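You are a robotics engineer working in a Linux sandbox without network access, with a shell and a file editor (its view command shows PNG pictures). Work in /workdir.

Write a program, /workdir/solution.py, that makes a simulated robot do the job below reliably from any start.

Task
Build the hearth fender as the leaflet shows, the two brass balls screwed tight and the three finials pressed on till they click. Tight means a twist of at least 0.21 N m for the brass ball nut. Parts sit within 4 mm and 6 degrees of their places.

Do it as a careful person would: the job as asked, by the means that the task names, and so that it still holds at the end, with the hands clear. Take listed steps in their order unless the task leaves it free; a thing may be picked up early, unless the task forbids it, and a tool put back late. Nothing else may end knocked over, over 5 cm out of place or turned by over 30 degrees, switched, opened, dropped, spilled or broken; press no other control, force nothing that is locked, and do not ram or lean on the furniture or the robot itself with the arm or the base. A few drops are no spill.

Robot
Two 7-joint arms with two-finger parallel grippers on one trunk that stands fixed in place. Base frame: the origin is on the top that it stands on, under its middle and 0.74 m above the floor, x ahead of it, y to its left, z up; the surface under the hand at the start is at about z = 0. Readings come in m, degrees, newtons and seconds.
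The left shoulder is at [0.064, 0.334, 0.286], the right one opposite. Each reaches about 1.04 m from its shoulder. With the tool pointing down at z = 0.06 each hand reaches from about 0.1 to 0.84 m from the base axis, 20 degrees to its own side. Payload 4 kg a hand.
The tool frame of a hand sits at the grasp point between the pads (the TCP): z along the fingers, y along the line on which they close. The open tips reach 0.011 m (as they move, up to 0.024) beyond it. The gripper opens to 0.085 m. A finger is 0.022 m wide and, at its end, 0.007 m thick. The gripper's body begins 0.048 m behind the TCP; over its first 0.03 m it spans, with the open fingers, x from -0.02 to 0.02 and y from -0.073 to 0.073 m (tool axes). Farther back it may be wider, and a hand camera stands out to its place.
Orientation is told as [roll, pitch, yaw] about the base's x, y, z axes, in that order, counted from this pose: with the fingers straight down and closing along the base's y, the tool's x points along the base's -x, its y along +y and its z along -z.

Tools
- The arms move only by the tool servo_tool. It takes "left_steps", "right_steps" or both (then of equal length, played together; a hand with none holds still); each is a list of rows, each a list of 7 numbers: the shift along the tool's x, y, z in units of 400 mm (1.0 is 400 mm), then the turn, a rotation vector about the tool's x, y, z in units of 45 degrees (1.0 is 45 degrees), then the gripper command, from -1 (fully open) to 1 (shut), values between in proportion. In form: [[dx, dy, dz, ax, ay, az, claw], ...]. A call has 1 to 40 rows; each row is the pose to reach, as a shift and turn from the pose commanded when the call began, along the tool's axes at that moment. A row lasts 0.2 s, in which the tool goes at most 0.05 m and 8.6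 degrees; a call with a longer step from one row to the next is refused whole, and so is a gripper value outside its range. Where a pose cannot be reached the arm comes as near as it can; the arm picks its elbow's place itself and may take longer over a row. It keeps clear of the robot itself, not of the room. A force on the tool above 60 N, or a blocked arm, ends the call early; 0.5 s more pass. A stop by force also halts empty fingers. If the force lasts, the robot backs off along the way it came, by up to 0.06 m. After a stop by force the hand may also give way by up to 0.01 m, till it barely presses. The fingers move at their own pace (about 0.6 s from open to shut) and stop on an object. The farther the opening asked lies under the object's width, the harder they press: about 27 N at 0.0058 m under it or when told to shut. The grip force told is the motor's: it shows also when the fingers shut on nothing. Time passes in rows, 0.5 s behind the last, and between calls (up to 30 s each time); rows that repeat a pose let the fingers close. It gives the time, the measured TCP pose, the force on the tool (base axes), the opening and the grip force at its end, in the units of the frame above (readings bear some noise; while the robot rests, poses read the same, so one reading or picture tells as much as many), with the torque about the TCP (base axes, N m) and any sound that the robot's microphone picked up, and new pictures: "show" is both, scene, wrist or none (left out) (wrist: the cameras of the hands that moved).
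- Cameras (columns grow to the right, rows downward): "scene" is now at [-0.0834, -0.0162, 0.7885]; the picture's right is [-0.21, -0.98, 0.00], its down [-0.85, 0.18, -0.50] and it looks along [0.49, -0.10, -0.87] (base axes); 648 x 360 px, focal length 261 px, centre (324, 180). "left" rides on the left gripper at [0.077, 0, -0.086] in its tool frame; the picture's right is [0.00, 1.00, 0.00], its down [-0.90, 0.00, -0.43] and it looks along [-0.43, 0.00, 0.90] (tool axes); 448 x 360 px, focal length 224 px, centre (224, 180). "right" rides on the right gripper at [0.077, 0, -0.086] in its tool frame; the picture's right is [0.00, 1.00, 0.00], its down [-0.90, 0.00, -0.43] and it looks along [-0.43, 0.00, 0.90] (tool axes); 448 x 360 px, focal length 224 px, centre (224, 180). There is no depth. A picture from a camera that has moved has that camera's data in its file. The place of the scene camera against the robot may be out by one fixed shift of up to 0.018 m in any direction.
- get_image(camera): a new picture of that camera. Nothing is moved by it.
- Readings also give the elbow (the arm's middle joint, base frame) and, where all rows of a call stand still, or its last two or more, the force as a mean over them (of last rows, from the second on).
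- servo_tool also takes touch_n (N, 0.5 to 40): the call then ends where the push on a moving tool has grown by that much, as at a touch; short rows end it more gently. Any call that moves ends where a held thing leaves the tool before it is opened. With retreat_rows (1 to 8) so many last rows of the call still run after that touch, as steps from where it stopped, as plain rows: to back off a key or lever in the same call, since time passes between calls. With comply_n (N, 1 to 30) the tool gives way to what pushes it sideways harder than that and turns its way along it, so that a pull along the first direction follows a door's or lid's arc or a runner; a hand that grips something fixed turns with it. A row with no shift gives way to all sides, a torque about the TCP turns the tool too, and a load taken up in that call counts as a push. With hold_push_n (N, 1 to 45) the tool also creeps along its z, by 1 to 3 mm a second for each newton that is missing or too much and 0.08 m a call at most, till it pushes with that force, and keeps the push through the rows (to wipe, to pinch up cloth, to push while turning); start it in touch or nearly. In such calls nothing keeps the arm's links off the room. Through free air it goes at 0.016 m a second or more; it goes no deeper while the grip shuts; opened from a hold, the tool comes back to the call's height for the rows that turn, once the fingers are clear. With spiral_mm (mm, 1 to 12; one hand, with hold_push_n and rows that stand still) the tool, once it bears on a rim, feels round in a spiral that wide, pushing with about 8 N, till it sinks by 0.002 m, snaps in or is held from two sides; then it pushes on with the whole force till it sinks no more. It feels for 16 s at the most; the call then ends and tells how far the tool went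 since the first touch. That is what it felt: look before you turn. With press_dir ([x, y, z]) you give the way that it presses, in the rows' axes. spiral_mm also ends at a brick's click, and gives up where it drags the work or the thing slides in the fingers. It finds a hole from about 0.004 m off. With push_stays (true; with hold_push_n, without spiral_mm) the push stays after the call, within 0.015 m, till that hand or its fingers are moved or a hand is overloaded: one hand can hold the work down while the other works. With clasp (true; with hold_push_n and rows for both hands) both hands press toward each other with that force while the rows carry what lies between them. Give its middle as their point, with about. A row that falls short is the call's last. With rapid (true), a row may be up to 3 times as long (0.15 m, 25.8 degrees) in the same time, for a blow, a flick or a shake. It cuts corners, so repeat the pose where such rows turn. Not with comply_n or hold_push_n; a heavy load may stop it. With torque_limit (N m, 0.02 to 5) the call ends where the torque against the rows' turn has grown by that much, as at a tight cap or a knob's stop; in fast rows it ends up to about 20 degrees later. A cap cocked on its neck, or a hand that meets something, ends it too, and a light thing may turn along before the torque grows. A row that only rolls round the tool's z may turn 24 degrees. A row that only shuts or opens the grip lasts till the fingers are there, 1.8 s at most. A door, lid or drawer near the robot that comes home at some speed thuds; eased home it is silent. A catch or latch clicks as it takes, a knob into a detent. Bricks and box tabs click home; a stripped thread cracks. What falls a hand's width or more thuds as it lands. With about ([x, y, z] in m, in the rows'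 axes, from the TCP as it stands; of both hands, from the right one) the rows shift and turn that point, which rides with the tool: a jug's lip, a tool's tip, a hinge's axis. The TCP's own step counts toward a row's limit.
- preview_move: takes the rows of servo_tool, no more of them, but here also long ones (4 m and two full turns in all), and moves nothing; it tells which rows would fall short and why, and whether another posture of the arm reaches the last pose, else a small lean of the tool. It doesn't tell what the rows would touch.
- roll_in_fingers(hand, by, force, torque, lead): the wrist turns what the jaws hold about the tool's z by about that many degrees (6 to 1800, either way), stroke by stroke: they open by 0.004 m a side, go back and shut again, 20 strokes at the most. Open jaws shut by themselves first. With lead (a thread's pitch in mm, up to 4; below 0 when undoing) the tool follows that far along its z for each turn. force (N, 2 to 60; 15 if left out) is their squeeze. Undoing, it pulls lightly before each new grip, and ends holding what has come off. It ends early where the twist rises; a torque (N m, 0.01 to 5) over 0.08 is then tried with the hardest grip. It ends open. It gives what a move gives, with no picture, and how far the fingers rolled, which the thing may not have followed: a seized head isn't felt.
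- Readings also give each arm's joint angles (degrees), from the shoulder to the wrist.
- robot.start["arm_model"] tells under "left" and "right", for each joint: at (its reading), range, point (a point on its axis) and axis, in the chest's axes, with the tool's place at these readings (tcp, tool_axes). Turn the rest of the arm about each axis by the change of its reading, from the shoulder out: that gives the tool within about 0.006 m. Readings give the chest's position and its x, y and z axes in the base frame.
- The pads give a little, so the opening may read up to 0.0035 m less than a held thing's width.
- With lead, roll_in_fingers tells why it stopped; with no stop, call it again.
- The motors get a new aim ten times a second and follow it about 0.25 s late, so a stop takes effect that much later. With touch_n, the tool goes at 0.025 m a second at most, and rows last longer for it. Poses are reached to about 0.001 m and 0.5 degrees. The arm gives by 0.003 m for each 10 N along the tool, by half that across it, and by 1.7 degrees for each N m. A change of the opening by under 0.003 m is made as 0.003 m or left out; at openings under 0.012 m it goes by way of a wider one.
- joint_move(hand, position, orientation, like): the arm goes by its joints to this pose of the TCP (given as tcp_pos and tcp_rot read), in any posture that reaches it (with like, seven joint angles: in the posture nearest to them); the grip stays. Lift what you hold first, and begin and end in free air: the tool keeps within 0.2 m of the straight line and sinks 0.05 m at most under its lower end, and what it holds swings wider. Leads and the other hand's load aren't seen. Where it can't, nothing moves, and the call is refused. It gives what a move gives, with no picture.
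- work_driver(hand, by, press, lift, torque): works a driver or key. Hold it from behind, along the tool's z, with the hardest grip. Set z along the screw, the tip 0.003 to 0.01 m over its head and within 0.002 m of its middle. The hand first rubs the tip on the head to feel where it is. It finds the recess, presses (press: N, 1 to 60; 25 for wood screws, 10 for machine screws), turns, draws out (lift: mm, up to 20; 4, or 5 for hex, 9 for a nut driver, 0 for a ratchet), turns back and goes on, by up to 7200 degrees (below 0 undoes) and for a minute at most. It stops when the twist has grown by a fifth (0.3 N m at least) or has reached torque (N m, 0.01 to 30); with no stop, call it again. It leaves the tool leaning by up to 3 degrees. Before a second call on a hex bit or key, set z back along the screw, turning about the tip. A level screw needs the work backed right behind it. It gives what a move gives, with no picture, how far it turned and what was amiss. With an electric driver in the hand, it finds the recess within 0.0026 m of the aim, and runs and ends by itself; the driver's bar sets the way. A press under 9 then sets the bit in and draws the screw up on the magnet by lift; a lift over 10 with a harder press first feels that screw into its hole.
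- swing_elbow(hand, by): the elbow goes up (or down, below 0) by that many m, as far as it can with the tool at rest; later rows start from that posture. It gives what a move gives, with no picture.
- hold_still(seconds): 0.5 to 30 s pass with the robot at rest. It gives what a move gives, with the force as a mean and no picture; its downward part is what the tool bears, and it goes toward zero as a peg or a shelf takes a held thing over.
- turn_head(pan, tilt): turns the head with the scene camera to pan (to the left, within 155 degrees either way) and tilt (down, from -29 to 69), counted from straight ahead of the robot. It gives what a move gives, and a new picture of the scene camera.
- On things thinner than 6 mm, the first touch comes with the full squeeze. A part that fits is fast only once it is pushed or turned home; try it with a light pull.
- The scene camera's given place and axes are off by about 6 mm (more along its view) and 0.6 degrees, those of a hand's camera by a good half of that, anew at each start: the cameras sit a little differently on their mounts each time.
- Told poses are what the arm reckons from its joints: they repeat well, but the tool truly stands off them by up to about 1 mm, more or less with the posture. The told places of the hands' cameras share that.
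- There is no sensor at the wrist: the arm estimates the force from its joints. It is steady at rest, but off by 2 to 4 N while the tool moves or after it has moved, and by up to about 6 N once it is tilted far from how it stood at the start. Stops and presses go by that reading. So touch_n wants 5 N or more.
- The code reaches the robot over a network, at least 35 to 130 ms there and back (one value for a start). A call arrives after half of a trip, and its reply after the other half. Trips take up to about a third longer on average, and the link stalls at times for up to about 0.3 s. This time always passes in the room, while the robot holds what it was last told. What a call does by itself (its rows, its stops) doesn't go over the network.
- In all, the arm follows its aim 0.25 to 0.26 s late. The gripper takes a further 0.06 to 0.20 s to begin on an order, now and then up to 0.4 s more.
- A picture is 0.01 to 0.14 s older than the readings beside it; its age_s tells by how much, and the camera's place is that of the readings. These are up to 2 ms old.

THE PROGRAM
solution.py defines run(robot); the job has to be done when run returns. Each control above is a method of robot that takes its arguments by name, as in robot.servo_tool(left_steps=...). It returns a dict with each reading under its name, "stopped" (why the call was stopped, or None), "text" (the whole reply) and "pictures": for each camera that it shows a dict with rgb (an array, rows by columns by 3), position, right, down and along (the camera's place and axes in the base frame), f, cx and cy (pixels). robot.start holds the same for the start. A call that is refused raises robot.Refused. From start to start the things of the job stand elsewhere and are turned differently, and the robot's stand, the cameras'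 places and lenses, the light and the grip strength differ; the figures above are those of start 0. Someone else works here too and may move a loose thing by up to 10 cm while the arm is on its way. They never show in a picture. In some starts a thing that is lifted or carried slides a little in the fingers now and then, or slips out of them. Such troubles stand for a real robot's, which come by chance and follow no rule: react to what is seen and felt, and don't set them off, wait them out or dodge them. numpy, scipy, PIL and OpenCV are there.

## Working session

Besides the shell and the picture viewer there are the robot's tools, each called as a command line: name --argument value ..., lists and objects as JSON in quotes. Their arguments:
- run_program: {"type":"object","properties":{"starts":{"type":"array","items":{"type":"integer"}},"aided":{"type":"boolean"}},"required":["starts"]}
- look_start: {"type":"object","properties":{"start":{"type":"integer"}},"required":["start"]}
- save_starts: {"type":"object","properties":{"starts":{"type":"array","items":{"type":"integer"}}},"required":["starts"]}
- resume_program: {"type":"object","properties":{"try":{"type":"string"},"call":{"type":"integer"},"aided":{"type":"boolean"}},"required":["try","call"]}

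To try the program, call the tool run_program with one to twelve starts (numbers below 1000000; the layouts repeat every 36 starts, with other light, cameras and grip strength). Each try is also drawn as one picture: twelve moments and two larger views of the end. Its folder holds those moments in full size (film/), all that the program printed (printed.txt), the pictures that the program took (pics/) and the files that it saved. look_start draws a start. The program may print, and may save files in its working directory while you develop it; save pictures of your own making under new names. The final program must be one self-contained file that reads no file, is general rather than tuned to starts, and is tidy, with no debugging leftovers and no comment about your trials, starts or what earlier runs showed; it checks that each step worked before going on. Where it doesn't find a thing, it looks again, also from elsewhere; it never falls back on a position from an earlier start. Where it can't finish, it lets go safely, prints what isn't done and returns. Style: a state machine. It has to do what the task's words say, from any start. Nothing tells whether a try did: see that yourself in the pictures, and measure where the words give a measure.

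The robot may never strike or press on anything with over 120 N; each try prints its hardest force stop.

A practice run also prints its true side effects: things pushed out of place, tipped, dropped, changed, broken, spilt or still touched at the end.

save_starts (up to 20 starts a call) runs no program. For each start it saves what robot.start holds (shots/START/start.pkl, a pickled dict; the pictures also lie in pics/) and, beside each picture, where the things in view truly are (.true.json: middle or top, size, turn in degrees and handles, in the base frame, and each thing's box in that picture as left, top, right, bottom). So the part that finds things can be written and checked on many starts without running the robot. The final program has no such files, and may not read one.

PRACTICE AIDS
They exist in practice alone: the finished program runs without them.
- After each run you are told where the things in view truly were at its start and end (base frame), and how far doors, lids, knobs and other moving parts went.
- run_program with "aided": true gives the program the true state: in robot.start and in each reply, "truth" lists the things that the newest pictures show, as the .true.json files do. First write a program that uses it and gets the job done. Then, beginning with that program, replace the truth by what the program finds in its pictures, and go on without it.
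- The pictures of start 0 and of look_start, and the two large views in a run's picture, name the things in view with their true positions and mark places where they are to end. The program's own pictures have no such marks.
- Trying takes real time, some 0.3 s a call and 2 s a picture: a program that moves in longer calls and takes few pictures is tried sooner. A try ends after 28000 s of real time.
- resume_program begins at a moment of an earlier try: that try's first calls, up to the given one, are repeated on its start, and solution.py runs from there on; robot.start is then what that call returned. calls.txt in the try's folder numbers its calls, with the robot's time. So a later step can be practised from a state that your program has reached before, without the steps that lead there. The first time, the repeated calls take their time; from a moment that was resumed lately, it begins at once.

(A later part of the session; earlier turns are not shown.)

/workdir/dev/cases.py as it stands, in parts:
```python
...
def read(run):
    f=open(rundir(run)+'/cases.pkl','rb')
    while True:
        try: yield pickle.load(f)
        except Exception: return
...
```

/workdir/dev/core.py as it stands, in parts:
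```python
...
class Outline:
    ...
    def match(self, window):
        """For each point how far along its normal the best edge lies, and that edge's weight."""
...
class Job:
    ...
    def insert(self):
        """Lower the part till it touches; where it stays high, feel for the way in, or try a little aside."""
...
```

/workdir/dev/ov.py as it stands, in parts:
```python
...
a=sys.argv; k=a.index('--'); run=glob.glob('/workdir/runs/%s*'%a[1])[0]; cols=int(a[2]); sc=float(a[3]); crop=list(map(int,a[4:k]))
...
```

```bash
cd /workdir && rm -rf runs/016*/pics; cat > dev/brief.py <<'E'
import sys,glob,re
for r in sys.argv[1:]:
  for d in sorted(glob.glob('/workdir/runs/%s*'%r)):
    out=[]; n=0
    for l in open(d+'/log.txt'):
        m=re.match(r'  #(\d+)',l)
        if m: n=m[1]
        m=re.match(r'  move (\w+) (\w+).* (left|right) to (slot \d+|\[)',l)
        if m: out.append('|%s:%s%s>%s'%(n,(m[1] if m[2] in('bar','rail') else m[2])[:5],m[3][0].upper(),m[4].replace('slot ','').replace('[','aside')))
        m=re.match(r'  height (\S+)',l)
        if m: out.append('h%.0f'%float(m[1]))
        if l.startswith('!! SETBACK'): out.append('!!'+l[11:].strip().replace('the ','').replace('stopped ','')[:70]+'!!')
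        if l.startswith('== survey'): out.append('SURVEY')
        if l.startswith('== put_aside'): out.append('aside')
        if l.startswith('  sits') and 'False' in l: out.append('notsit')
        if l.startswith('Traceback'): out.append('CRASH')
    print(d.split('/')[-1],' '.join(out))
E
python3 dev/brief.py 016
```

```text
016_start41 SURVEY |68:postL>0 h0 |101:postL>1 !!collared post is not where it was!! |120:postL>1 !!collared post is not where it was!! |138:postL>1 !!collared post is not where it was!! |156:postL>1 !!collared post is not where it was!! |174:postL>1 h0 |205:knuckL>aside aside |240:knuckL>2 h0 |272:twistL>3 h0 |303:twistL>4 h1 |335:channR>5 !!channel rail is not where it was!! |351:channR>5 h-0 |379:ringR>6 h-0 |407:ringL>7 h-0 |436:ringL>8 h0 |464:ringL>9 h-0 |491:brassR>10 h-0 |526:ballR>11 h6 h0 |555:ballL>aside |585:ballL>12 !!brass ball nut is not where it was!! |599:ballL>12 h8 h4 !!brass ball nut has slipped out!! SURVEY SURVEY SURVEY SURVEY SURVEY
016_start42 SURVEY |68:postL>0 h-0 |101:postL>1 !!collared post is not where it was!! |120:postL>1 h4 |152:knuckR>2 h0 |184:twistL>3 h0 |217:twistL>4 h3 |250:channR>5 h-0 |281:ringR>6 h0 |310:ringL>7 h0 |342:ringR>8 h-0 |371:ringR>9 h-0 notsit |406:brassL>10 h11 h14 !!brass rail does not go in!! aside |551:brassR>10 h10 h-0 |665:ballR>11 h7 h-0 |694:ballR>aside !!brass ball nut is not where it was!! |710:ballL>aside |735:ballL>12 h4 h6 !!brass ball nut does not go in!! aside |790:ballL>12 !!brass ball nut has slipped out!! |810:ballL>12 h7 h-0 |843:finiaL>13 h1 h-1 |868:finiaR>14 h-0 h-2 |896:finiaR>15 h-2 h-4 !!hand does not come clear!!
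016_start45 SURVEY |68:postL>0 h-0 |101:postL>1 h0 |132:knuckL>aside h-0 |163:knuckL>2 h-1 |192:twistL>3 h0 |224:twistL>4 h1 |266:channR>5 h-0 |294:ringL>6 h-0 |323:ringL>7 h0 |352:ringR>8 h3 notsit notsit !!forged ring does not sit in its place!! |396:ringR>8 h0 SURVEY SURVEY SURVEY SURVEY SURVEY
016_start49 SURVEY |64:postR>0 aside h0 |90:postL>0 h1 |125:postR>1 !!collared post is not where it was!! |150:postR>1 !!collared post is not where it was!! |176:postR>1 !!collared post is not where it was!! |202:postR>1 !!collared post is not where it was!! |228:postR>1 !!collared post is not where it was!! |254:postR>1 !!collared post is not where it was!! |280:postR>1 !!collared post is not where it was!! |306:postR>1 !!collared post is not where it was!! |332:postR>1 !!collared post is not where it was!! |358:postR>1 !!collared post is not where it was!! |384:postR>1 !!collared post is not where it was!! |410:postR>1 !!collared post is not where it was!! |436:postR>1 !!collared post is not where it was!! |462:postR>1 !!collared post is not where it was!! |488:postR>1 !!collared post is not where it was!!
016_start53 SURVEY |82:postL>0 h0 notsit |120:postL>1 h0 |149:knuckL>2 h3 |181:twistL>3 h-0 notsit |220:twistL>4 !!twisted bar is not where it was!! |238:twistL>4 h0 |270:channL>aside !!left arm was on its way: (left hand): held thing left tool; commanded !! |289:channL>5 h46 h71 !!channel rail does not go in!! aside |444:channL>5 !!channel rail has slipped out!! SURVEY SURVEY SURVEY SURVEY SURVEY
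016_start57 SURVEY |71:postL>0 h0 |104:postL>1 h0 |136:knuckL>2 h0 |166:twistL>3 h0 |198:twistL>4 h0 |230:channR>5 h-0 |258:ringL>6 h-1 |288:ringL>7 h-1 |316:ringR>8 h0 |347:ringR>9 h0 |376:brassL>10 h-1 |406:ballR>11 !!brass ball nut is not where it was!! |422:ballR>11 h7 h-1 |449:ballR>12 h7 h2 |475:finiaL>13 h6 h-5 h1 h-5 !!bud finial has slipped out!! |531:finiaR>13 h1 h-0 |557:finiaL>14 h2 h-0 SURVEY SURVEY SURVEY SURVEY SURVEY
016_start59 SURVEY |54:postL>0 h0 |90:postL>1 h-0 |122:knuckR>aside |124:knuckR>aside |124:knuckR>aside |124:knuckR>aside |124:knuckR>aside |124:knuckR>aside |124:knuckL>aside h-2 |156:knuckL>2 h-0 |188:twistL>3 h1 |220:twistL>4 !!twisted bar is not where it was!! |244:twistL>4 !!twisted bar is not where it was!! |267:twistL>4 !!twisted bar is not where it was!! |290:twistL>4 !!twisted bar is not where it was!! |313:twistL>4 !!twisted bar is not where it was!! |336:twistL>4 !!twisted bar is not where it was!! |359:twistL>4 !!twisted bar is not where it was!! |382:twistL>4 !!twisted bar is not where it was!! |405:twistL>4 !!twisted bar is not where it was!! |428:twistL>4 !!twisted bar is not where it was!! |451:twistL>4 !!twisted bar is not where it was!! |474:twistL>4 !!twisted bar is not where it was!! |497:twistL>4 !!twisted bar is not where it was!! |520:twistL>4 !!twisted bar is not where it was!! |543:twistL>4 !!twisted bar is not where it was!!
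016_start64 SURVEY |74:postL>0 !!collared post is not where it was!! |94:postL>0 h-0 |125:postL>1 h-0 |156:knuckL>aside h1 |185:knuckR>2 h0 |218:twistL>3 !!twisted bar is not where it was!! |240:twistL>3 !!twisted bar is not where it was!! |258:twistL>3 h0 |290:twistL>4 h-0 |322:channL>5 h-0 |351:ringR>6 h0 |381:ringR>7 h0 |409:ringL>8 h-0 |440:brassL>aside SURVEY |501:ringL>9 h-0 |531:brassL>10 h-1 |565:ballL>11 h6 h-2 |593:ballL>aside |616:ballL>12 h9 h-9 !!brass ball nut has slipped out!! |657:ballL>aside !!brass ball nut is not where it was!! SURVEY SURVEY SURVEY |767:ballL>aside |798:ballL>12 !!brass ball nut is not where it was!! |812:ballL>12 h8 h5 !!brass ball nut has slipped out!! |860:ballL>aside |887:ballL>12 h7 h-1 |913:finiaR>13 h0 h-2 |940:finiaR>14 h0 h-1 |966:finiaL>15 h3 h1
016_start65 SURVEY |67:postL>0 !!collared post is not where it was!! |88:postL>0 h1 |122:postL>1 h0 SURVEY SURVEY SURVEY SURVEY SURVEY
016_start66 SURVEY |71:postL>0 h1 |115:postL>1 h2 |145:knuckL>2 h0 |177:twistL>3 h1 |210:twistL>4 h0 |242:channR>5 h-0 |276:ringR>6 h-0 |305:ringR>7 h-0 |333:ringR>8 h-0 |361:ringL>9 h-1 |393:brassL>10 h-1 |428:ballR>11 h7 h-1 |457:ballL>aside |481:ballL>12 h6 h-3 |509:finiaR>13 !!bud finial is not where it was!! |526:finiaR>13 h1 h-0 |552:finiaR>14 h4 h-6 |581:finiaL>aside !!bud finial has slipped out!! |601:finiaL>aside |622:finiaR>15 h2 h-4 h3 h-5 !!bud finial does not go in!! SURVEY SURVEY |748:finiaL>aside !!bud finial is not where it was!! |764:finiaL>aside !!fingers did not shut on bud finial!! |781:finiaL>aside !!bud finial is not where it was!! |795:finiaL>aside !!fingers did not shut on bud finial!! |813:finiaL>aside !!fingers did not shut on bud finial!! |830:finiaL>15 !!fingers did not shut on bud finial!! |848:finiaL>aside !!fingers did not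 shut on bud finial!! |865:finiaL>15 !!fingers did not shut on bud finial!! |883:finiaL>aside !!bud finial is not where it was!! SURVEY |927:finiaL>aside !!bud finial is not where it was!! |942:finiaL>aside !!fingers did not shut on bud finial!! |960:finiaL>aside !!bud finial is not where it was!!
016_start68 SURVEY |65:postL>0 h0 |98:postL>1 h0 |131:knuckL>aside |157:knuckR>2 h-0 |188:twistL>3 h-0 |220:twistL>4 h-0 |253:channR>5 !!right arm was on its way: (right hand): held thing left tool; commande!! |274:channL>5 !!channel rail has slipped out!! SURVEY SURVEY SURVEY SURVEY SURVEY
016_start69 SURVEY |58:postL>0 h0 |95:postL>1 h0 |129:twistL>3 !!twisted bar is not where it was!! |150:twistL>3 !!twisted bar is not where it was!! |171:twistL>3 !!twisted bar is not where it was!! |192:twistL>3 !!twisted bar is not where it was!! |213:twistL>3 !!twisted bar is not where it was!! |234:twistL>3 !!twisted bar is not where it was!! |255:twistL>3 !!twisted bar is not where it was!! |276:twistL>3 !!twisted bar is not where it was!! |297:twistL>3 !!twisted bar is not where it was!! |318:twistL>3 !!twisted bar is not where it was!! |339:twistL>3 !!twisted bar is not where it was!! |360:twistL>3 !!twisted bar is not where it was!! |381:twistL>3 !!twisted bar is not where it was!! |402:twistL>3 !!twisted bar is not where it was!! |423:twistL>3 !!twisted bar is not where it was!!
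```

```bash
cd /workdir && for s in 41 49 59 69 64 42 65 53; do echo "-- $s"; grep -B2 "not where it was" runs/016_start$s/log.txt | grep "^  pre" | cut -c1-190 | head -3; done; grep -h "^  pre" runs/016*/log.txt | python3 -c "
import sys,re,collections
D=collections.defaultdict(list)
for l in sys.stdin:
    m=re.match(r'  pre (\w+ \w+).*support (\S+) like \[(\S+), (\S+)\]',l); D[m[1]].append(float(m[3]))
for k,v in D.items(): print(k,len(v),sorted(set(v))[:22])"
```

```text
-- 41
  pre collared post [0.391, 0.399, 0.106] z[0.0, -0.01, 1.0] 0.66 support 0.81 like [0.43, 0.03] moved [0.0, 0.0, 0.0] [0.0, 0.0, 0.0]  [0.45, 0.0, -0.03]
  pre collared post [0.39, 0.399, 0.106] z[0.0, -0.01, 1.0] 0.81 support 0.7 like [0.46, 0.04] moved [0.0, 0.0, 0.0] [0.0, 0.0, 0.0]  [0.29, 0.0, -0.06]
  pre collared post [0.39, 0.399, 0.106] z[0.0, -0.01, 1.0] 0.80 support 0.67 like [0.47, 0.03] moved [0.0, 0.0, 0.0] [0.0, 0.0, 0.0]  [0.23, 0.0, -0.06]
-- 49
  pre collared post [0.875, -0.011, 0.106] z[-0.01, -0.0, 1.0] 0.69 support 0.44 like [0.0, 0.57] moved [0.0, 0.0, 0.0] [0.0, 0.0, 0.0]  [0.0, 0.0, 0.0]
  pre collared post [0.876, -0.012, 0.106] z[0.0, 0.0, 1.0] 0.67 support 0.48 like [0.0, 0.55] moved [0.0, 0.0, 0.0] [0.0, 0.0, 0.0]  [0.0, 0.0, 0.0]
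  pre collared post [0.876, -0.011, 0.106] z[0.0, 0.0, 1.0] 0.69 support 0.42 like [0.0, 0.59] moved [0.0, 0.0, 0.0] [0.0, 0.0, 0.0]  [0.0, 0.0, 0.0]
-- 59
  pre twisted bar [0.918, -0.002, 0.106] z[0.0, 0.0, 1.0] 0.56 support 0.59 like [0.39, 0.13] moved [0.0, 0.0, 0.0] [0.0, 0.0, 0.0]  [-0.05, 0.0, -0.04]
  pre twisted bar [0.918, -0.002, 0.106] z[-0.0, 0.01, 1.0] 0.45 support 0.64 like [0.41, 0.1] moved [0.0, 0.0, 0.0] [0.0, 0.0, 0.0]  [-0.05, 0.0, -0.05]
  pre twisted bar [0.918, -0.002, 0.106] z[-0.0, 0.01, 1.0] 0.46 support 0.6 like [0.33, 0.08] moved [0.0, 0.0, 0.0] [0.0, 0.0, 0.0]  [-0.04, 0.0, -0.05]
-- 69
  pre twisted bar [0.752, 0.042, 0.107] z[0.0, 0.01, 1.0] 0.62 support 0.41 like [0.31, 0.03] moved [0.0, 0.0, 0.0] [0.0, 0.0, 0.0]  [-0.01, 0.0, -0.07]
  pre twisted bar [0.752, 0.042, 0.107] z[0.01, 0.01, 1.0] 0.54 support 0.44 like [0.3, 0.04] moved [0.0, 0.0, 0.0] [0.0, 0.0, 0.0]  [-0.01, 0.0, -0.08]
  pre twisted bar [0.752, 0.042, 0.107] z[0.0, 0.01, 1.0] 0.53 support 0.42 like [0.3, 0.02] moved [0.0, 0.0, 0.0] [0.0, 0.0, 0.0]  [-0.02, 0.0, -0.07]
-- 64
  pre collared post [0.288, 0.397, 0.106] z[0.0, -0.0, 1.0] 0.69 support 0.22 like [0.41, 0.19] moved [0.0, 0.0, 0.0] [0.0, 0.0, 0.0]  [-0.0, 0.0, 0.0]
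  pre twisted bar [0.302, 0.443, 0.107] z[-0.01, 0.01, 1.0] 0.77 support 0.16 like [0.63, 0.08] moved [0.0, 0.0, 0.0] [0.0, 0.0, 0.0]  [-0.0, 0.0, -0.02]
  pre twisted bar [0.303, 0.445, 0.107] z[0.0, -0.0, 1.0] 0.76 support 0.39 like [0.76, 0.05] moved [0.0, 0.0, 0.0] [0.0, 0.0, 0.0]  [-0.05, 0.0, -0.06]
-- 42
  pre collared post [0.388, 0.425, 0.106] z[0.0, -0.0, 1.0] 0.73 support 0.27 like [0.52, 0.17] moved [0.0, 0.0, 0.0] [0.0, 0.0, 0.0]  [-0.0, 0.0, -0.03]
  pre brass ball nut [0.352, -0.165, 0.015] z[-0.07, 0.94, 0.34] 0.98 support 0.23 like [0.66, 0.04] moved [0.0, 0.0, 0.0] [0.0, 0.0, 0.0]  
-- 65
  pre collared post [0.392, 0.378, 0.106] z[-0.0, -0.01, 1.0] 0.65 support 0.41 like [0.42, 0.0] moved [0.0, 0.0, 0.0] [0.0, 0.0, 0.0]  [0.2, 0.0, 0.02]
-- 53
  pre twisted bar [0.332, 0.325, 0.107] z[0.01, 0.01, 1.0] 0.52 support 0.24 like [0.54, 0.1] moved [0.0, 0.0, 0.0] [0.0, 0.0, 0.0]  [0.02, 0.0, 0.0]
collared post 46 [0.0, 0.09, 0.17, 0.29, 0.41, 0.42, 0.43, 0.45, 0.46, 0.47, 0.5, 0.52, 0.53, 0.57, 0.6, 0.61, 0.64, 0.65, 0.66, 0.69, 0.7, 0.71]
knuckled bar 14 [0.51, 0.68, 0.69, 0.79, 0.95, 0.97, 0.98, 0.99]
twisted bar 50 [0.27, 0.29, 0.3, 0.31, 0.32, 0.33, 0.34, 0.35, 0.36, 0.37, 0.38, 0.39, 0.41, 0.54, 0.63, 0.64, 0.65, 0.73, 0.76, 0.79, 0.81, 0.82]
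channel rail 12 [0.91, 0.99, 1.0]
forged ring 24 [0.85, 0.89, 0.92, 0.93, 0.94, 0.95, 0.96, 0.97, 0.99]
brass rail 7 [0.98, 0.99, 1.0]
brass ball 25 [0.0, 0.66, 0.82, 0.84, 0.85, 0.89, 0.9, 0.91, 0.92, 0.93, 0.94, 0.95, 0.96, 0.99]
bud finial 27 [0.0, 0.59, 0.6, 0.61, 0.62, 0.63, 0.93, 0.95, 0.96, 0.97, 0.98, 0.99]
```

```bash
cd /workdir && cat dev/ov.py dev/mont.py; python3 - <<'E'
import sys,glob,re; sys.path.insert(0,'dev')
from mont import mont
import cv2,numpy as np
ims=[]
for s in (41,49,59,69,64,42):
    d='runs/016_start%d'%s; L=open(d+'/log.txt').read().split('\n')
    i=next(i for i,l in enumerate(L) if 'not where it was' in l and l.startswith('!!'))
    n=max(int(m[1]) for l in L[:i] for m in [re.match(r'  #(\d+) pic',l)] if m)
    ims.append(cv2.resize(cv2.imread(d+'/ov/%04d_pre.jpg'%n),None,fx=.62,fy=.62,interpolation=cv2.INTER_AREA))
cv2.imwrite('/tmp/a.png',np.vstack([np.hstack(ims[:3]),np.hstack(ims[3:])]))
E
```

```text
import sys,glob,cv2,numpy as np
# usage: ov.py run cols scale [x0 y0 x1 y1] -- names
a=sys.argv; k=a.index('--'); run=glob.glob('/workdir/runs/%s*'%a[1])[0]; cols=int(a[2]); sc=float(a[3]); crop=list(map(int,a[4:k]))
T=[]
for n in a[k+1:]:
    for f in sorted(glob.glob(run+'/ov/%s*.jpg'%n)):
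        im=cv2.imread(f)
        if crop: im=im[crop[1]:crop[3],crop[0]:crop[2]]
        im=cv2.resize(im,None,fx=sc,fy=sc,interpolation=cv2.INTER_AREA if sc<1 else cv2.INTER_CUBIC); cv2.putText(im,f.split('/')[-1][:-4],(4,16),0,0.55,(0,255,255),2); T.append(im)
h,w=T[0].shape[:2]; W=np.zeros((h*-(-len(T)//cols),w*cols,3),np.uint8)
for i,t in enumerate(T): W[i//cols*h:i//cols*h+h,i%cols*w:i%cols*w+w]=t
cv2.imwrite('/tmp/a.png',W)
import sys,pickle,cv2,numpy as np
def load(f):
    if f.endswith('.pkl'): return pickle.load(open(f,'rb'))['rgb']
    return cv2.imread(f)[:,:,::-1]
def mont(ims,cols,sc,out='/tmp/a.png',gamma=0.7,names=None,rot=True):
    T=[]
    for i,im in enumerate(ims):
        if rot: im=im[::-1,::-1]
        im=(255*(im/255.)**gamma).astype(np.uint8)
        im=cv2.resize(im,None,fx=sc,fy=sc,interpolation=cv2.INTER_CUBIC)
        if names: cv2.putText(im,names[i],(5,18),0,0.6,(255,255,0),2)
        T.append(im)
    h=max(t.shape[0] for t in T); w=max(t.shape[1] for t in T)
    W=np.zeros((h*((len(T)+cols-1)//cols),w*cols,3),np.uint8)
    for i,t in enumerate(T): W[i//cols*h:i//cols*h+t.shape[0],i%cols*w:i%cols*w+t.shape[1]]=t
    cv2.imwrite(out,W[:,:,::-1])
if __name__=='__main__':
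    fs=sys.argv[3:]
    mont([load(f) for f in fs],int(sys.argv[1]),float(sys.argv[2]),names=[f.split('/')[-1][:-4] for f in fs])
```

View /tmp/a.png

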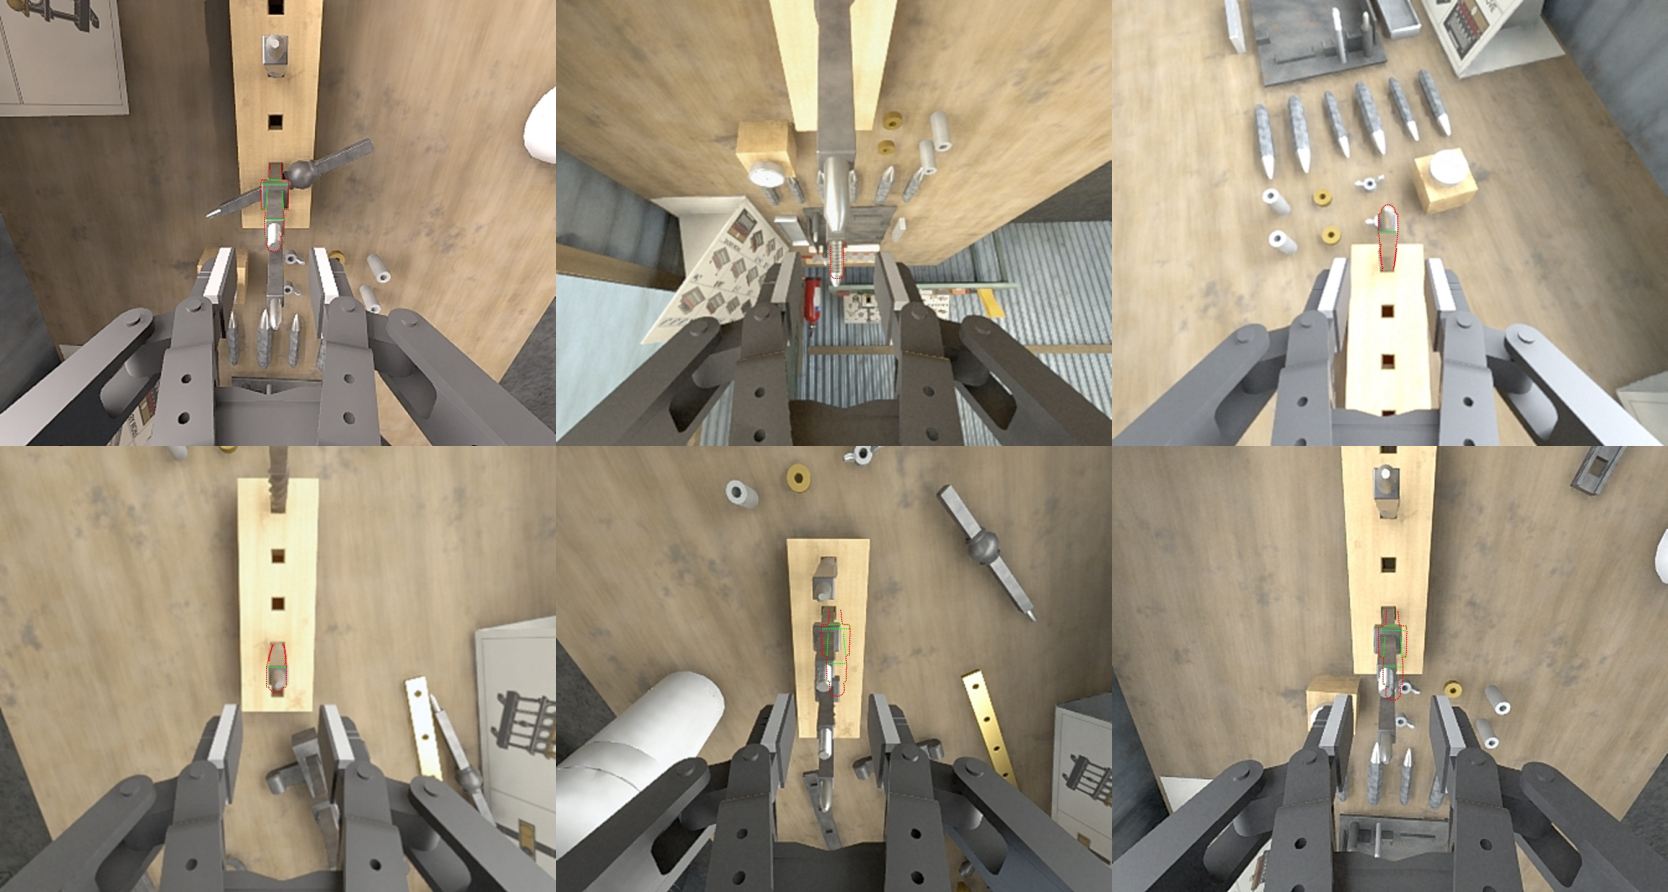

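```bash
cd /workdir && awk '/#352 /,/#432 /' runs/016_start45/log.txt | grep -v "^    " | cut -c1-215 | head -90
```

```text
  #352 pic left
  sits 7 True [0.97, 0.0] 
PRINT Step 5: a forged ring is in place
== choose cpu 96 real 1273
  move forged ring [0.357, -0.171, 0.023] z[-0.96, -0.29, -0.0] 0.95 right to slot 8 cost 0.5 grip [-0.023, 0.0, -0.0] lean 0 open 0.036000000000000004
== approach cpu 96 real 1273
  #353 servo r t747 [0.4089, -0.2161, 0.8634] [21.1, 79.1, -147.7] F [4.2, 4.0, -2.7] g 0.0365  
  #354 joint l t750 [0.4087, 0.217, 0.8636] [-20.4, 78.9, 148.8] F [2.9, -0.2, -1.2] g 0.0848  
  #355 joint r t755 [0.357, -0.1709, 0.1165] [-0.2, 0.1, -73.3] F [1.9, -1.1, 0.4] g 0.0365  
  #356 servo r t756 [0.3576, -0.1718, 0.1166] [0.4, 0.1, -73.4] F [1.5, -0.3, -0.3] g 0.0365  
  #358 pic right
  pre forged ring [0.356, -0.171, 0.023] z[-0.96, -0.29, 0.0] 0.95 support 0.86 like [0.93, 0.0] moved [0.0, -0.2, 1.0] [-0.1, -0.2, -0.0]  
== grip cpu 96 real 1285
  #359 servo r t757 [0.356, -0.1711, 0.0925] [-0.2, 0.1, -73.4] F [1.1, 0.3, -0.7] g 0.0365  
  #360 servo r t760 [0.3564, -0.1723, 0.0467] [-0.3, -0.3, -73.3] F [1.6, -0.8, 1.0] g 0.0365 {'touch_n': 10} 
  #361 servo r t761 [0.3559, -0.1708, 0.0468] [-0.3, -0.3, -73.3] F [1.3, -1.4, 0.7] g 0.0365  
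  #362 servo r t763 [0.3559, -0.1705, 0.0467] [-0.3, 0.0, -73.2] F [1.2, -0.8, 0.0] g 0.0116  
== lift cpu 96 real 1291
  #363 servo r t766 [0.3562, -0.1706, 0.1019] [-0.3, 0.0, -73.3] F [-0.4, 0.2, -1.1] g 0.0116 {'touch_n': 18} 
== bring cpu 96 real 1297
  #364 joint r t770 [0.3145, 0.0114, 0.37] [0.0, 0.1, -90.1] F [1.1, 0.0, -1.8] g 0.0116  
  #365 joint r t771 [0.3627, 0.0765, 0.2898] [0.1, 0.2, -90.1] F [0.7, -1.8, -1.0] g 0.0116  
  #366 servo r t772 [0.362, 0.0748, 0.2899] [0.1, 0.2, -90.1] F [0.8, -0.5, -0.9] g 0.0116  
  put lean 0 cost 0.2
== align cpu 96 real 1309
  #369 servo r t774 [0.3119, 0.0748, 0.2899] [0.1, -0.4, -90.2] F [0.4, -0.1, -0.7] g 0.0116  
  #370 pic right
  load mid [0.1, -0.7, 0.2] rot [0.3, -0.0, 0.0] 
  #371 servo r t775 [0.3632, 0.0755, 0.29] [0.0, 0.1, -90.2] F [0.0, -0.2, -0.9] g 0.0116  
  #372 pic right
  fender True 0.74 [0.7, 1.3, 0.0] [0.0, 0.0, 0.2] 
== insert cpu 97 real 1317
  #373 servo r t777 [0.3608, 0.0771, 0.2896] [0.4, 0.3, -89.7] F [0.9, -0.3, -1.2] g 0.0116  
  #374 servo r t779 [0.3622, 0.0764, 0.2638] [0.6, -0.2, -90.2] F [-0.7, 0.2, -1.4] g 0.0116 {'touch_n': 8} 
  #375 servo r t780 [0.3623, 0.0762, 0.2602] [-0.1, 0.1, -89.7] F [-0.2, -0.4, -1.0] g 0.0116 {'touch_n': 8} 
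  #376 servo r t786 [0.3628, 0.0763, 0.1926] [0.4, 0.2, -89.7] F [0.8, -0.8, 1.1] g 0.0116 {'touch_n': 8} stopped in row 26 (right hand): TOUCH
  #377 servo r t787 [0.3635, 0.0767, 0.1924] [0.8, 0.3, -89.8] F [0.1, -3.3, 13.2] g 0.0116 {'hold_push_n': 14} 
  height 3.4
== release cpu 97 real 1338
  #378 servo r t789 [0.3635, 0.0769, 0.1925] [0.8, 0.3, -89.8] F [0.9, -0.4, 0.2] g 0.0281  
  #379 servo r t793 [0.3617, 0.0757, 0.262] [0.4, 0.2, -89.8] F [-0.2, 0.7, -0.7] g 0.0281 {'touch_n': 15} heard: thud
== verify cpu 97 real 1348
  #380 pic right
  #381 servo r t795 [0.3617, 0.0757, 0.2616] [0.3, 0.1, -89.8] F [-0.2, 0.6, -0.6] g 0.0853  
  #382 joint r t798 [0.2959, 0.0761, 0.3128] [0.2, -33.7, -0.2] F [2.1, 0.3, -1.8] g 0.0853  
  #383 pic right
  sits 8 False [0.0, 0.01] 
  #384 joint r t801 [0.3369, 0.0756, 0.3246] [0.1, -18.6, -0.3] F [1.5, -0.4, -2.2] g 0.0853  
  #385 pic right
  #386 joint r t811 [0.3826, 0.0633, 0.3247] [0.0, -18.6, 150.2] F [-0.6, -0.9, -0.5] g 0.0853  
  #387 pic right
  #388 joint r t817 [0.3458, 0.0484, 0.3233] [0.0, 1.7, -120.1] F [0.8, -0.2, 0.5] g 0.0853  
  #389 pic right
  sits 8 False [0.32, 0.06] 
!! SETBACK the forged ring does not sit in its place
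PRINT Setback: the forged ring does not sit in its place
== recover cpu 99 real 1372
== look_again cpu 99 real 1372
  #390 joint r t820 [0.3455, 0.0307, 0.2572] [-0.1, 1.3, -90.0] F [-0.3, 1.1, 1.1] g 0.0853  
  #391 pic right
  #392 joint r t824 [0.2236, 0.048, 0.2243] [0.0, -33.5, 0.1] F [2.7, 1.8, -0.7] g 0.0853  
  #393 pic right
  #394 joint r t829 [0.2835, -0.0103, 0.2753] [9.1, -3.5, -123.2] F [0.7, 0.2, -0.8] g 0.0853  
  #395 joint r t833 [0.3786, -0.0083, 0.2492] [0.0, -18.5, 120.2] F [0.9, -1.3, -0.8] g 0.0853  
  #396 pic right
== choose cpu 102 real 1393
  move forged ring [0.24, 0.093, 0.023] z[0.74, 0.68, 0.0] 0.99 right to slot 8 cost 0.7 grip [-0.023, 0.0, 0.0] lean 0 open 0.036000000000000004
== approach cpu 103 real 1394
  #397 servo r t838 [0.3781, -0.0074, 0.2488] [0.0, -18.5, 119.8] F [-0.2, -0.5, -0.8] g 0.0356  
  #398 joint r t842 [0.3168, 0.0458, 0.3279] [-8.2, -1.8, -144.9] F [1.2, -0.9, -0.7] g 0.0356  
  #399 joint r t847 [0.2395, 0.0931, 0.1173] [-0.1, 0.0, -47.3] F [0.9, -0.2, -0.6] g 0.0356  
  #400 servo r t848 [0.2407, 0.0934, 0.116] [-0.1, 0.0, -47.3] F [0.7, -0.1, -0.5] g 0.0356  
  #402 pic right
  pre forged ring [0.239, 0.093, 0.023] z[0.75, 0.66, -0.0] 0.99 support 0.83 like [0.93, 0.0] moved [0.0, 0.1, -0.8] [1.0, 0.1, -0.0]  
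== grip cpu 103 real 1408
  #403 servo r t849 [0.2387, 0.0921, 0.0919] [0.0, 0.0, -48.1] F [0.6, -0.8, -0.8] g 0.0356  
  #404 servo r t852 [0.2392, 0.0925, 0.0466] [0.1, 0.0, -48.6] F [0.6, -0.2, -0.1] g 0.0356 {'touch_n': 10} 
  #405 servo r t854 [0.2393, 0.0927, 0.0468] [0.1, 0.0, -48.6] F [0.6, -0.2, 0.0] g 0.0116  
== lift cpu 103 real 1414
  #406 servo r t857 [0.2396, 0.0927, 0.1022] [0.1, 0.0, -48.6] F [0.4, 0.0, -0.6] g 0.0116 {'touch_n': 18} 
== bring cpu 103 real 1418
  #407 joint r t859 [0.267, 0.0286, 0.2701] [0.0, 0.0, -69.5] F [1.2, 0.8, -0.7] g 0.0116  
  #408 joint r t860 [0.3605, 0.0758, 0.2897] [0.2, -0.1, -90.0] F [-0.4, -0.1, -0.8] g 0.0116  
  #409 servo r t862 [0.3601, 0.0758, 0.2896] [-0.5, 0.2, -90.0] F [0.1, -0.6, -1.0] g 0.0116  
  put lean 0 cost 0.2
== align cpu 103 real 1427
  #412 servo r t863 [0.3097, 0.0762, 0.2894] [-0.4, 0.2, -90.0] F [0.8, -0.9, -1.2] g 0.0116  
  #413 pic right
  load mid [0.2, -0.6, 0.2] rot [0.3, -0.0, 0.1] 
  #414 servo r t865 [0.3608, 0.0753, 0.2897] [0.6, 0.0, -90.0] F [0.9, -0.2, -0.6] g 0.0116  
```

```bash
cd /workdir && for s in 57 64 42; do echo "-- $s"; grep -n "heard\|fender base\|^  fender\|SETBACK\|^  move" runs/016_start$s/log.txt | grep -v "^.*fender True 0\.[5-9]" | cut -c1-170 | sed -n 1,60p | awk '{$1=$1};1' | cut -c1-140; done
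```

```text
-- 57
72: fender base [0.329, 0.062, 0.023] z[0.0, 0.0, 1.0] 0.78
94: move collared post [0.329, 0.373, 0.106] z[0.0, -0.0, 1.0] 0.74 left to slot 0 cost 0.6 grip [-0.0, 0.0, 0.165] lean 0 open 0.0360000000
141: move collared post [0.307, 0.415, 0.106] z[0.0, -0.0, 1.0] 0.72 left to slot 1 cost 0.5 grip [0.0, -0.0, 0.165] lean 0 open 0.036000000
188: move knuckled bar [0.5, 0.225, 0.019] z[0.06, 0.99, -0.16] 0.77 left to slot 2 cost 6.8 grip [-0.013, 0.0, 0.146] lean 54 open 0.036000
211: fender True 0.0 [0.0, 0.0, 0.0] [0.0, 0.0, 0.0]
234: move twisted bar [0.35, 0.33, 0.106] z[0.0, -0.0, 1.0] 0.71 left to slot 3 cost 0.2 grip [-0.0, 0.0, 0.165] lean 0 open 0.0360000000000
281: move twisted bar [0.285, 0.459, 0.106] z[0.0, -0.01, 1.0] 0.69 left to slot 4 cost 0.6 grip [-0.0, -0.0, 0.165] lean 1 open 0.036000000
328: move channel rail [0.125, 0.068, 0.006] z[-0.0, 0.0, 1.0] 0.84 right to slot 5 cost 2.3 grip [-0.03, 0.0, 0.025] lean 0 open 0.05
353: fender True 0.0 [0.0, 0.0, 0.0] [0.0, 0.0, 0.0]
371: move forged ring [0.134, -0.098, 0.023] z[0.06, 1.0, 0.0] 0.98 left to slot 6 cost 0.5 grip [-0.023, 0.0, -0.0] lean 0 open 0.036000000
415: move forged ring [0.173, -0.157, 0.023] z[-0.24, 0.97, 0.0] 0.98 left to slot 7 cost 0.4 grip [-0.023, 0.0, 0.0] lean 0 open 0.03600000
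457: move forged ring [0.199, 0.034, 0.023] z[0.82, 0.57, 0.0] 0.95 right to slot 8 cost 0.4 grip [-0.023, -0.0, 0.0] lean 0 open 0.03600000
502: move forged ring [0.495, -0.263, 0.023] z[-0.5, -0.86, 0.0] 0.93 right to slot 9 cost 0.6 grip [-0.023, 0.0, 0.0] lean 0 open 0.0360000
545: move brass rail [0.479, 0.083, 0.004] z[0.0, 0.0, 1.0] 0.93 left to slot 10 cost 0.9 grip [-0.0, -0.0, 0.025] lean 0 open 0.048
571: fender True 0.0 [0.0, 0.0, 0.0] [0.0, 0.0, 0.0]
589: move brass ball nut [0.515, -0.379, 0.018] z[-0.0, 0.0, 1.0] 1.00 right to slot 11 cost 0.5 grip [0.0, 0.0, 0.033] lean 0 open 0.055
597:!! SETBACK the brass ball nut is not where it was
611: fender base [0.33, 0.061, 0.023] z[0.0, 0.0, 1.0] 0.78
622: move brass ball nut [0.419, -0.367, 0.017] z[0.0, -0.0, 1.0] 0.99 right to slot 11 cost 0.4 grip [0.0, 0.0, 0.033] lean 0 open 0.055
663: move brass ball nut [0.35, -0.387, 0.017] z[0.0, 0.0, 1.0] 0.99 right to slot 12 cost 0.9 grip [0.0, 0.0, 0.033] lean 0 open 0.055
703: move bud finial [0.485, -0.129, 0.012] z[-0.75, 0.66, 0.02] 0.90 left to slot 13 cost 4.3 grip [-0.016, 0.0, 0.024] lean 24 open 0.048
772:!! SETBACK the bud finial has slipped out
775: #523 servo l t1372 [0.3182, 0.0543, 0.2617] [-0.2, -65.0, 36.5] F [1.1, 0.4, -0.1] g 0.0269 heard: thud
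785: fender base [0.329, 0.063, 0.023] z[0.0, 0.0, 1.0] 0.86
794: move bud finial [0.402, -0.147, 0.012] z[-0.91, 0.42, 0.02] 0.95 right to slot 13 cost 5.7 grip [-0.015, 0.0, 0.022] lean 14 open 0.048
828: #555 servo r t1433 [0.3143, 0.0645, 0.219] [1.8, -75.7, -11.1] F [-1.7, -1.6, 16.1] g 0.0235 {'hold_push_n': 18} heard: snap
835: move bud finial [0.281, -0.414, 0.012] z[-0.66, 0.75, 0.02] 0.98 left to slot 14 cost 6.3 grip [-0.015, 0.0, 0.022] lean 14 open 0.048
870: #582 servo l t1478 [0.323, -0.003, 0.2194] [-2.1, -75.8, 23.0] F [-0.5, -0.1, 16.4] g 0.0235 {'hold_push_n': 18} heard: snap
917: fender base [0.329, 0.062, 0.023] z[0.0, 0.0, 1.0] 0.87
926: #625 joint r t1567 [0.1105, -0.0703, 0.3404] [0.1, 11.7, 150.1] F [0.7, 2.2, -0.6] g 0.0852 heard: thud
962: fender base [0.29, 0.052, 0.023] z[0.0, 0.0, 1.0] 0.02
1006: fender base [0.291, 0.051, 0.023] z[0.0, 0.0, 1.0] 0.89
1051: fender base [0.29, 0.051, 0.023] z[0.0, 0.0, 1.0] 0.88
1060: fender base [0.29, 0.051, 0.023] z[0.0, 0.0, 1.0] 0.88
-- 64
75: fender base [0.321, 0.059, 0.023] z[0.0, 0.0, 1.0] 0.93
97: move collared post [0.288, 0.397, 0.106] z[0.0, -0.0, 1.0] 0.69 left to slot 0 cost 0.8 grip [0.0, -0.0, 0.165] lean 0 open 0.0360000000
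104:!! SETBACK the collared post is not where it was
122: fender base [0.321, 0.06, 0.023] z[0.0, 0.0, 1.0] 0.88
144: move collared post [0.285, 0.401, 0.106] z[-0.0, 0.0, 1.0] 0.80 left to slot 0 cost 0.8 grip [0.0, -0.0, 0.165] lean 0 open 0.036000000
190: move collared post [0.266, 0.357, 0.106] z[-0.01, 0.01, 1.0] 0.79 left to slot 1 cost 0.9 grip [0.0, 0.0, 0.165] lean 1 open 0.03600000
236: move knuckled bar [0.469, 0.395, 0.013] z[0.49, -0.86, -0.09] 0.96 left to [0.242, 0.264, 0.008] cost 5.1 grip [-0.016, 0.0, 0.122] lea
277: move knuckled bar [0.242, 0.264, 0.107] z[0.0, 0.0, 1.0] 0.68 right to slot 2 cost 0.7 grip [0.0, 0.0, 0.165] lean 0 open 0.03600000000
325: move twisted bar [0.302, 0.443, 0.107] z[-0.01, 0.01, 1.0] 0.77 left to slot 3 cost 0.5 grip [0.0, 0.0, 0.165] lean 1 open 0.0360000000
335:!! SETBACK the twisted bar is not where it was
353: fender base [0.321, 0.06, 0.023] z[0.0, 0.0, 1.0] 0.85
372: move twisted bar [0.303, 0.445, 0.107] z[0.0, -0.0, 1.0] 0.76 left to slot 3 cost 0.6 grip [0.0, -0.0, 0.165] lean 0 open 0.03600000000
378:!! SETBACK the twisted bar is not where it was
396: fender base [0.321, 0.059, 0.023] z[0.0, 0.0, 1.0] 0.79
415: move twisted bar [0.302, 0.445, 0.107] z[-0.01, 0.01, 1.0] 0.78 left to slot 3 cost 0.7 grip [0.0, 0.0, 0.165] lean 1 open 0.0360000000
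462: move twisted bar [0.253, 0.31, 0.106] z[0.01, -0.0, 1.0] 0.81 left to slot 4 cost 0.9 grip [0.0, 0.0, 0.165] lean 0 open 0.036000000000
509: move channel rail [0.163, 0.015, 0.006] z[0.0, 0.0, 1.0] 0.82 left to slot 5 cost 2.1 grip [0.03, -0.0, 0.025] lean 0 open 0.05
534: fender True 0.0 [0.0, 0.0, 0.0] [0.0, 0.0, 0.0]
552: move forged ring [0.508, -0.307, 0.023] z[-0.46, 0.89, 0.0] 0.97 right to slot 6 cost 0.6 grip [-0.023, -0.0, -0.0] lean 0 open 0.03600
596: move forged ring [0.363, -0.381, 0.023] z[-0.39, 0.92, 0.0] 0.97 right to slot 7 cost 0.7 grip [-0.023, -0.0, 0.0] lean 0 open 0.036000
638: move forged ring [0.317, -0.312, 0.023] z[-0.88, -0.48, -0.0] 0.97 left to slot 8 cost 1.1 grip [-0.023, 0.0, -0.0] lean 0 open 0.03600
683: move brass rail [0.463, 0.125, 0.004] z[-0.0, -0.0, 1.0] 0.88 left to [0.15, 0.0, 0.0] cost 1.5 grip [-0.0, 0.0, 0.025] lean 0 open 0.0
720: #466 joint l t997 [0.4891, 0.2136, 0.236] [8.2, -4.9, -139.2] F [1.4, -0.4, 0.6] g 0.0847 heard: thud, thud
756: fender base [0.416, 0.157, 0.023] z[0.0, 0.0, 1.0] 0.01
769: move forged ring [0.358, -0.026, 0.023] z[0.91, 0.43, 0.0] 0.98 left to slot 9 cost 0.5 grip [-0.023, 0.0, -0.0] lean 0 open 0.03600000
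812: move brass rail [0.15, -0.002, 0.004] z[0.0, 0.0, 1.0] 0.64 left to slot 10 cost 1.0 grip [0.0, -0.0, 0.025] lean 0 open 0.048
837: fender True 0.0 [0.0, 0.0, 0.0] [0.0, 0.0, 0.0]
860: move brass ball nut [0.376, -0.237, 0.017] z[0.0, 0.0, 1.0] 0.98 left to slot 11 cost 0.7 grip [-0.0, 0.0, 0.033] lean 0 open 0.055
902: move brass ball nut [0.474, -0.131, 0.015] z[0.2, 0.92, 0.34] 0.85 left to [0.25, 0.0, 0.0] cost 2.8 grip [-0.008, 0.0, 0.031] lean 35 
936: move brass ball nut [0.243, -0.003, 0.013] z[-0.25, -0.31, 0.92] 0.72 left to slot 12 cost 1.2 grip [-0.0, 0.0, 0.033] lean 23 open 0.0
969: #640 roll_ l t1529 [0.4466, 0.2694, 0.2221] [-0.1, -0.3, 126.9] F [1.5, 0.4, 1.0] g 0.0076 heard: thud / fingers rolled: 190.0 / stroke
980:!! SETBACK the brass ball nut has slipped out
994: fender base [0.417, 0.154, 0.023] z[0.0, 0.0, 1.0] 0.91
1004: move brass ball nut [0.535, 0.23, 0.015] z[0.9, -0.28, 0.34] 0.93 left to [0.25, 0.0, 0.0] cost 5.9 grip [-0.015, 0.003, 0.027] lean 1
1011:!! SETBACK the brass ball nut is not where it was
1026: fender base [0.419, 0.154, 0.023] z[0.0, 0.0, 1.0] 0.81
1068: fender base [0.419, 0.154, 0.023] z[0.0, 0.0, 1.0] 0.89
1110: fender base [0.418, 0.157, 0.023] z[0.0, 0.0, 1.0] 0.89
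1153: fender base [0.419, 0.156, 0.023] z[0.0, 0.0, 1.0] 0.92
1164: move brass ball nut [0.535, 0.229, 0.015] z[0.86, -0.37, 0.34] 0.96 left to [0.25, 0.0, 0.0] cost 6.2 grip [-0.015, 0.003, 0.027] lean
1205: move brass ball nut [0.254, -0.001, 0.018] z[0.0, 0.0, 1.0] 0.87 left to slot 12 cost 0.5 grip [0.0, 0.0, 0.033] lean 0 open 0.055
1211:!! SETBACK the brass ball nut is not where it was
1225: fender base [0.416, 0.157, 0.023] z[0.0, 0.0, 1.0] 0.88
1236: move brass ball nut [0.252, -0.002, 0.017] z[0.0, -0.0, 1.0] 0.94 left to slot 12 cost 0.6 grip [-0.0, 0.0, 0.033] lean 0 open 0.055
1270: #837 roll_ l t2332 [0.4474, 0.2711, 0.2361] [-0.3, -0.4, -172.4] F [1.6, 0.9, 0.8] g 0.0 heard: thud / fingers rolled: 40.0 / strokes:
1287:!! SETBACK the brass ball nut has slipped out
1301: fender base [0.418, 0.155, 0.023] z[0.0, 0.0, 1.0] 0.88
1312: move brass ball nut [0.656, 0.259, 0.015] z[-0.94, 0.05, 0.34] 0.98 left to [0.25, 0.0, 0.0] cost 2.9 grip [-0.009, 0.0, 0.029] lean 2
1350: move brass ball nut [0.258, -0.004, 0.017] z[-0.0, -0.0, 1.0] 0.98 left to slot 12 cost 0.4 grip [0.0, -0.0, 0.033] lean 0 open 0.055
1390: move bud finial [0.145, -0.194, 0.012] z[0.09, 1.0, 0.02] 0.99 right to slot 13 cost 3.5 grip [-0.014, -0.0, 0.028] lean 44 open 0.048
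1424: #938 servo r t2706 [0.4102, 0.1455, 0.2248] [-0.7, 45.9, -133.7] F [1.2, -4.6, 15.8] g 0.0236 {'hold_push_n': 18} heard: snap
1431: move bud finial [0.392, -0.156, 0.012] z[0.56, 0.83, 0.02] 0.99 right to slot 14 cost 3.9 grip [-0.015, 0.0, 0.026] lean 34 open 0.048
1464: #964 servo r t2754 [0.3912, 0.1004, 0.2235] [-0.8, 55.8, 166.0] F [-1.0, -3.1, 16.8] g 0.0236 {'hold_push_n': 18} heard: snap
1471: move bud finial [0.44, -0.256, 0.012] z[-0.82, 0.58, 0.02] 1.00 left to slot 15 cost 4.2 grip [-0.014, 0.0, 0.028] lean 44 open 0.048
1507: #992 servo l t2829 [0.438, 0.2235, 0.2268] [-0.3, -45.0, -102.3] F [-1.2, 8.8, 16.8] g 0.0236 {'hold_push_n': 18} heard: snap
-- 42
69: fender base [0.328, 0.064, 0.023] z[0.0, 0.0, 1.0] 0.87
92: move collared post [0.395, 0.378, 0.106] z[0.0, -0.0, 1.0] 0.77 left to slot 0 cost 0.3 grip [0.0, 0.0, 0.165] lean 0 open 0.03600000000
139: move collared post [0.388, 0.425, 0.106] z[0.0, -0.0, 1.0] 0.73 left to slot 1 cost 0.4 grip [0.0, -0.0, 0.165] lean 0 open 0.036000000
146:!! SETBACK the collared post is not where it was
164: fender base [0.328, 0.064, 0.023] z[0.0, 0.0, 1.0] 0.93
186: move collared post [0.392, 0.424, 0.106] z[-0.0, -0.0, 1.0] 0.79 left to slot 1 cost 0.3 grip [0.0, 0.0, 0.165] lean 0 open 0.036000000
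233: move knuckled bar [0.486, -0.027, 0.029] z[0.96, 0.14, 0.25] 0.94 right to slot 2 cost 5.0 grip [-0.011, 0.0, 0.123] lean 20 open 0.036
258: fender True 0.0 [0.0, 0.0, 0.0] [0.0, 0.0, -0.0]
262: fender True 0.35 [0.3, 2.3, 0.0] [0.0, 0.0, 2.1]
281: move twisted bar [0.399, 0.328, 0.107] z[0.01, 0.0, 1.0] 0.78 left to slot 3 cost 0.3 grip [0.0, -0.0, 0.165] lean 0 open 0.03600000000
329: move twisted bar [0.388, 0.472, 0.106] z[0.0, -0.0, 1.0] 0.75 left to slot 4 cost 0.8 grip [0.0, 0.0, 0.165] lean 0 open 0.036000000000
377: move channel rail [0.173, 0.158, 0.006] z[0.0, -0.0, 1.0] 0.85 right to slot 5 cost 2.2 grip [-0.03, 0.0, 0.025] lean 0 open 0.05
404: fender True 0.0 [0.0, 0.0, 0.0] [0.0, 0.0, -0.0]
422: move forged ring [0.479, -0.251, 0.023] z[-0.82, -0.57, -0.0] 0.98 right to slot 6 cost 0.4 grip [-0.023, 0.0, -0.0] lean 0 open 0.0360
465: move forged ring [0.189, -0.093, 0.023] z[-0.67, 0.74, -0.0] 0.99 left to slot 7 cost 0.5 grip [-0.023, 0.0, 0.0] lean 0 open 0.0360000
511: move forged ring [0.455, -0.141, 0.023] z[0.86, -0.51, -0.0] 0.98 right to slot 8 cost 0.5 grip [-0.023, 0.0, -0.0] lean 0 open 0.03600
554: move forged ring [0.427, -0.197, 0.023] z[0.41, -0.91, -0.0] 0.98 right to slot 9 cost 0.5 grip [-0.023, 0.0, 0.0] lean 0 open 0.036000
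604: move brass rail [0.464, 0.069, 0.004] z[-0.0, -0.0, 1.0] 0.93 left to slot 10 cost 0.9 grip [-0.0, -0.0, 0.025] lean 0 open 0.048
630: fender True 0.0 [0.0, 0.0, 0.0] [0.0, 0.0, 0.0]
695: fender True 0.0 [0.0, 0.0, 0.0] [0.0, 0.0, 0.0]
745:!! SETBACK the brass rail does not go in
775: fender base [0.328, 0.064, 0.023] z[0.0, 0.0, 1.0] 0.82
788: move brass rail [0.449, 0.05, 0.004] z[0.0, -0.0, 1.0] 0.94 right to slot 10 cost 1.1 grip [-0.0, -0.0, 0.025] lean 0 open 0.048
813: fender True 0.0 [0.0, 0.0, 0.0] [0.0, 0.0, 0.0]
881: fender True 0.0 [0.0, 0.0, 0.0] [0.0, 0.0, 0.0]
922: move brass ball nut [0.415, -0.272, 0.017] z[-0.0, 0.0, 1.0] 0.97 right to slot 11 cost 0.6 grip [-0.0, 0.0, 0.033] lean 0 open 0.055
965: move brass ball nut [0.352, -0.165, 0.015] z[-0.07, 0.94, 0.34] 0.98 right to [0.45, 0.05, 0.0] cost 4.4 grip [-0.015, -0.002, 0.032] l
972:!! SETBACK the brass ball nut is not where it was
987: fender base [0.325, 0.066, 0.023] z[0.0, 0.0, 1.0] 0.82
998: move brass ball nut [0.351, -0.156, 0.015] z[-0.19, -0.92, 0.34] 0.74 left to [0.45, 0.05, 0.0] cost 3.3 grip [-0.009, -0.0, 0.029] lea
1034: move brass ball nut [0.456, 0.051, 0.014] z[0.26, 0.6, 0.76] 0.74 left to slot 12 cost 1.9 grip [-0.0, -0.0, 0.034] lean 41 open 0.055
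1059: fender True 0.39 [-2.7, -1.2, 0.0] [0.0, 0.0, -0.2]
1082:!! SETBACK the brass ball nut does not go in
1112: fender base [0.335, 0.123, 0.023] z[0.0, 0.0, 1.0] 0.11
1123: move brass ball nut [0.527, 0.399, 0.017] z[-0.0, -0.0, 1.0] 0.99 left to slot 12 cost 0.4 grip [0.0, 0.0, 0.033] lean 0 open 0.055
1137:!! SETBACK the brass ball nut has slipped out
1151: fender base [0.334, 0.122, 0.023] z[0.0, 0.0, 1.0] 0.92
1162: move brass ball nut [0.524, 0.398, 0.017] z[-0.0, -0.0, 1.0] 0.74 left to slot 12 cost 0.4 grip [0.0, 0.0, 0.033] lean 0 open 0.055
1209: move bud finial [0.208, -0.033, 0.012] z[-0.97, -0.25, 0.02] 0.97 left to slot 13 cost 4.2 grip [-0.016, 0.0, 0.024] lean 24 open 0.04
1242: #866 servo l t2408 [0.345, 0.1346, 0.2204] [-0.1, -65.6, -133.5] F [-0.4, 3.1, 17.3] g 0.0235 {'hold_push_n': 18} heard: snap
1249: move bud finial [0.204, -0.16, 0.012] z[0.41, -0.91, 0.02] 0.99 right to slot 14 cost 5.0 grip [-0.012, -0.0, 0.029] lean 54 open 0.04
1277: fender True 0.42 [2.2, 1.5, 0.0] [0.0, 0.0, -0.2]
1285: #894 servo r t2459 [0.323, 0.0653, 0.2257] [0.0, -35.7, 1.6] F [0.6, -0.3, 16.6] g 0.0235 {'hold_push_n': 18} heard: snap
1292: move bud finial [0.366, -0.45, 0.012] z[-0.97, 0.22, 0.02] 0.99 right to slot 15 cost 6.4 grip [-0.014, 0.0, 0.018] lean 1 open 0.048
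1318: fender True 0.29 [-0.9, -0.2, 0.0] [0.0, 0.0, 0.3]
1327: #921 servo r t2504 [0.3189, 0.1845, 0.212] [166.3, -88.6, -164.8] F [-0.3, -0.7, 23.9] g 0.0235 {'hold_push_n': 26} heard: snap
1332:!! SETBACK the hand does not come clear
1348: fender base [0.33, 0.125, 0.023] z[0.0, 0.0, 1.0] 0.80
```

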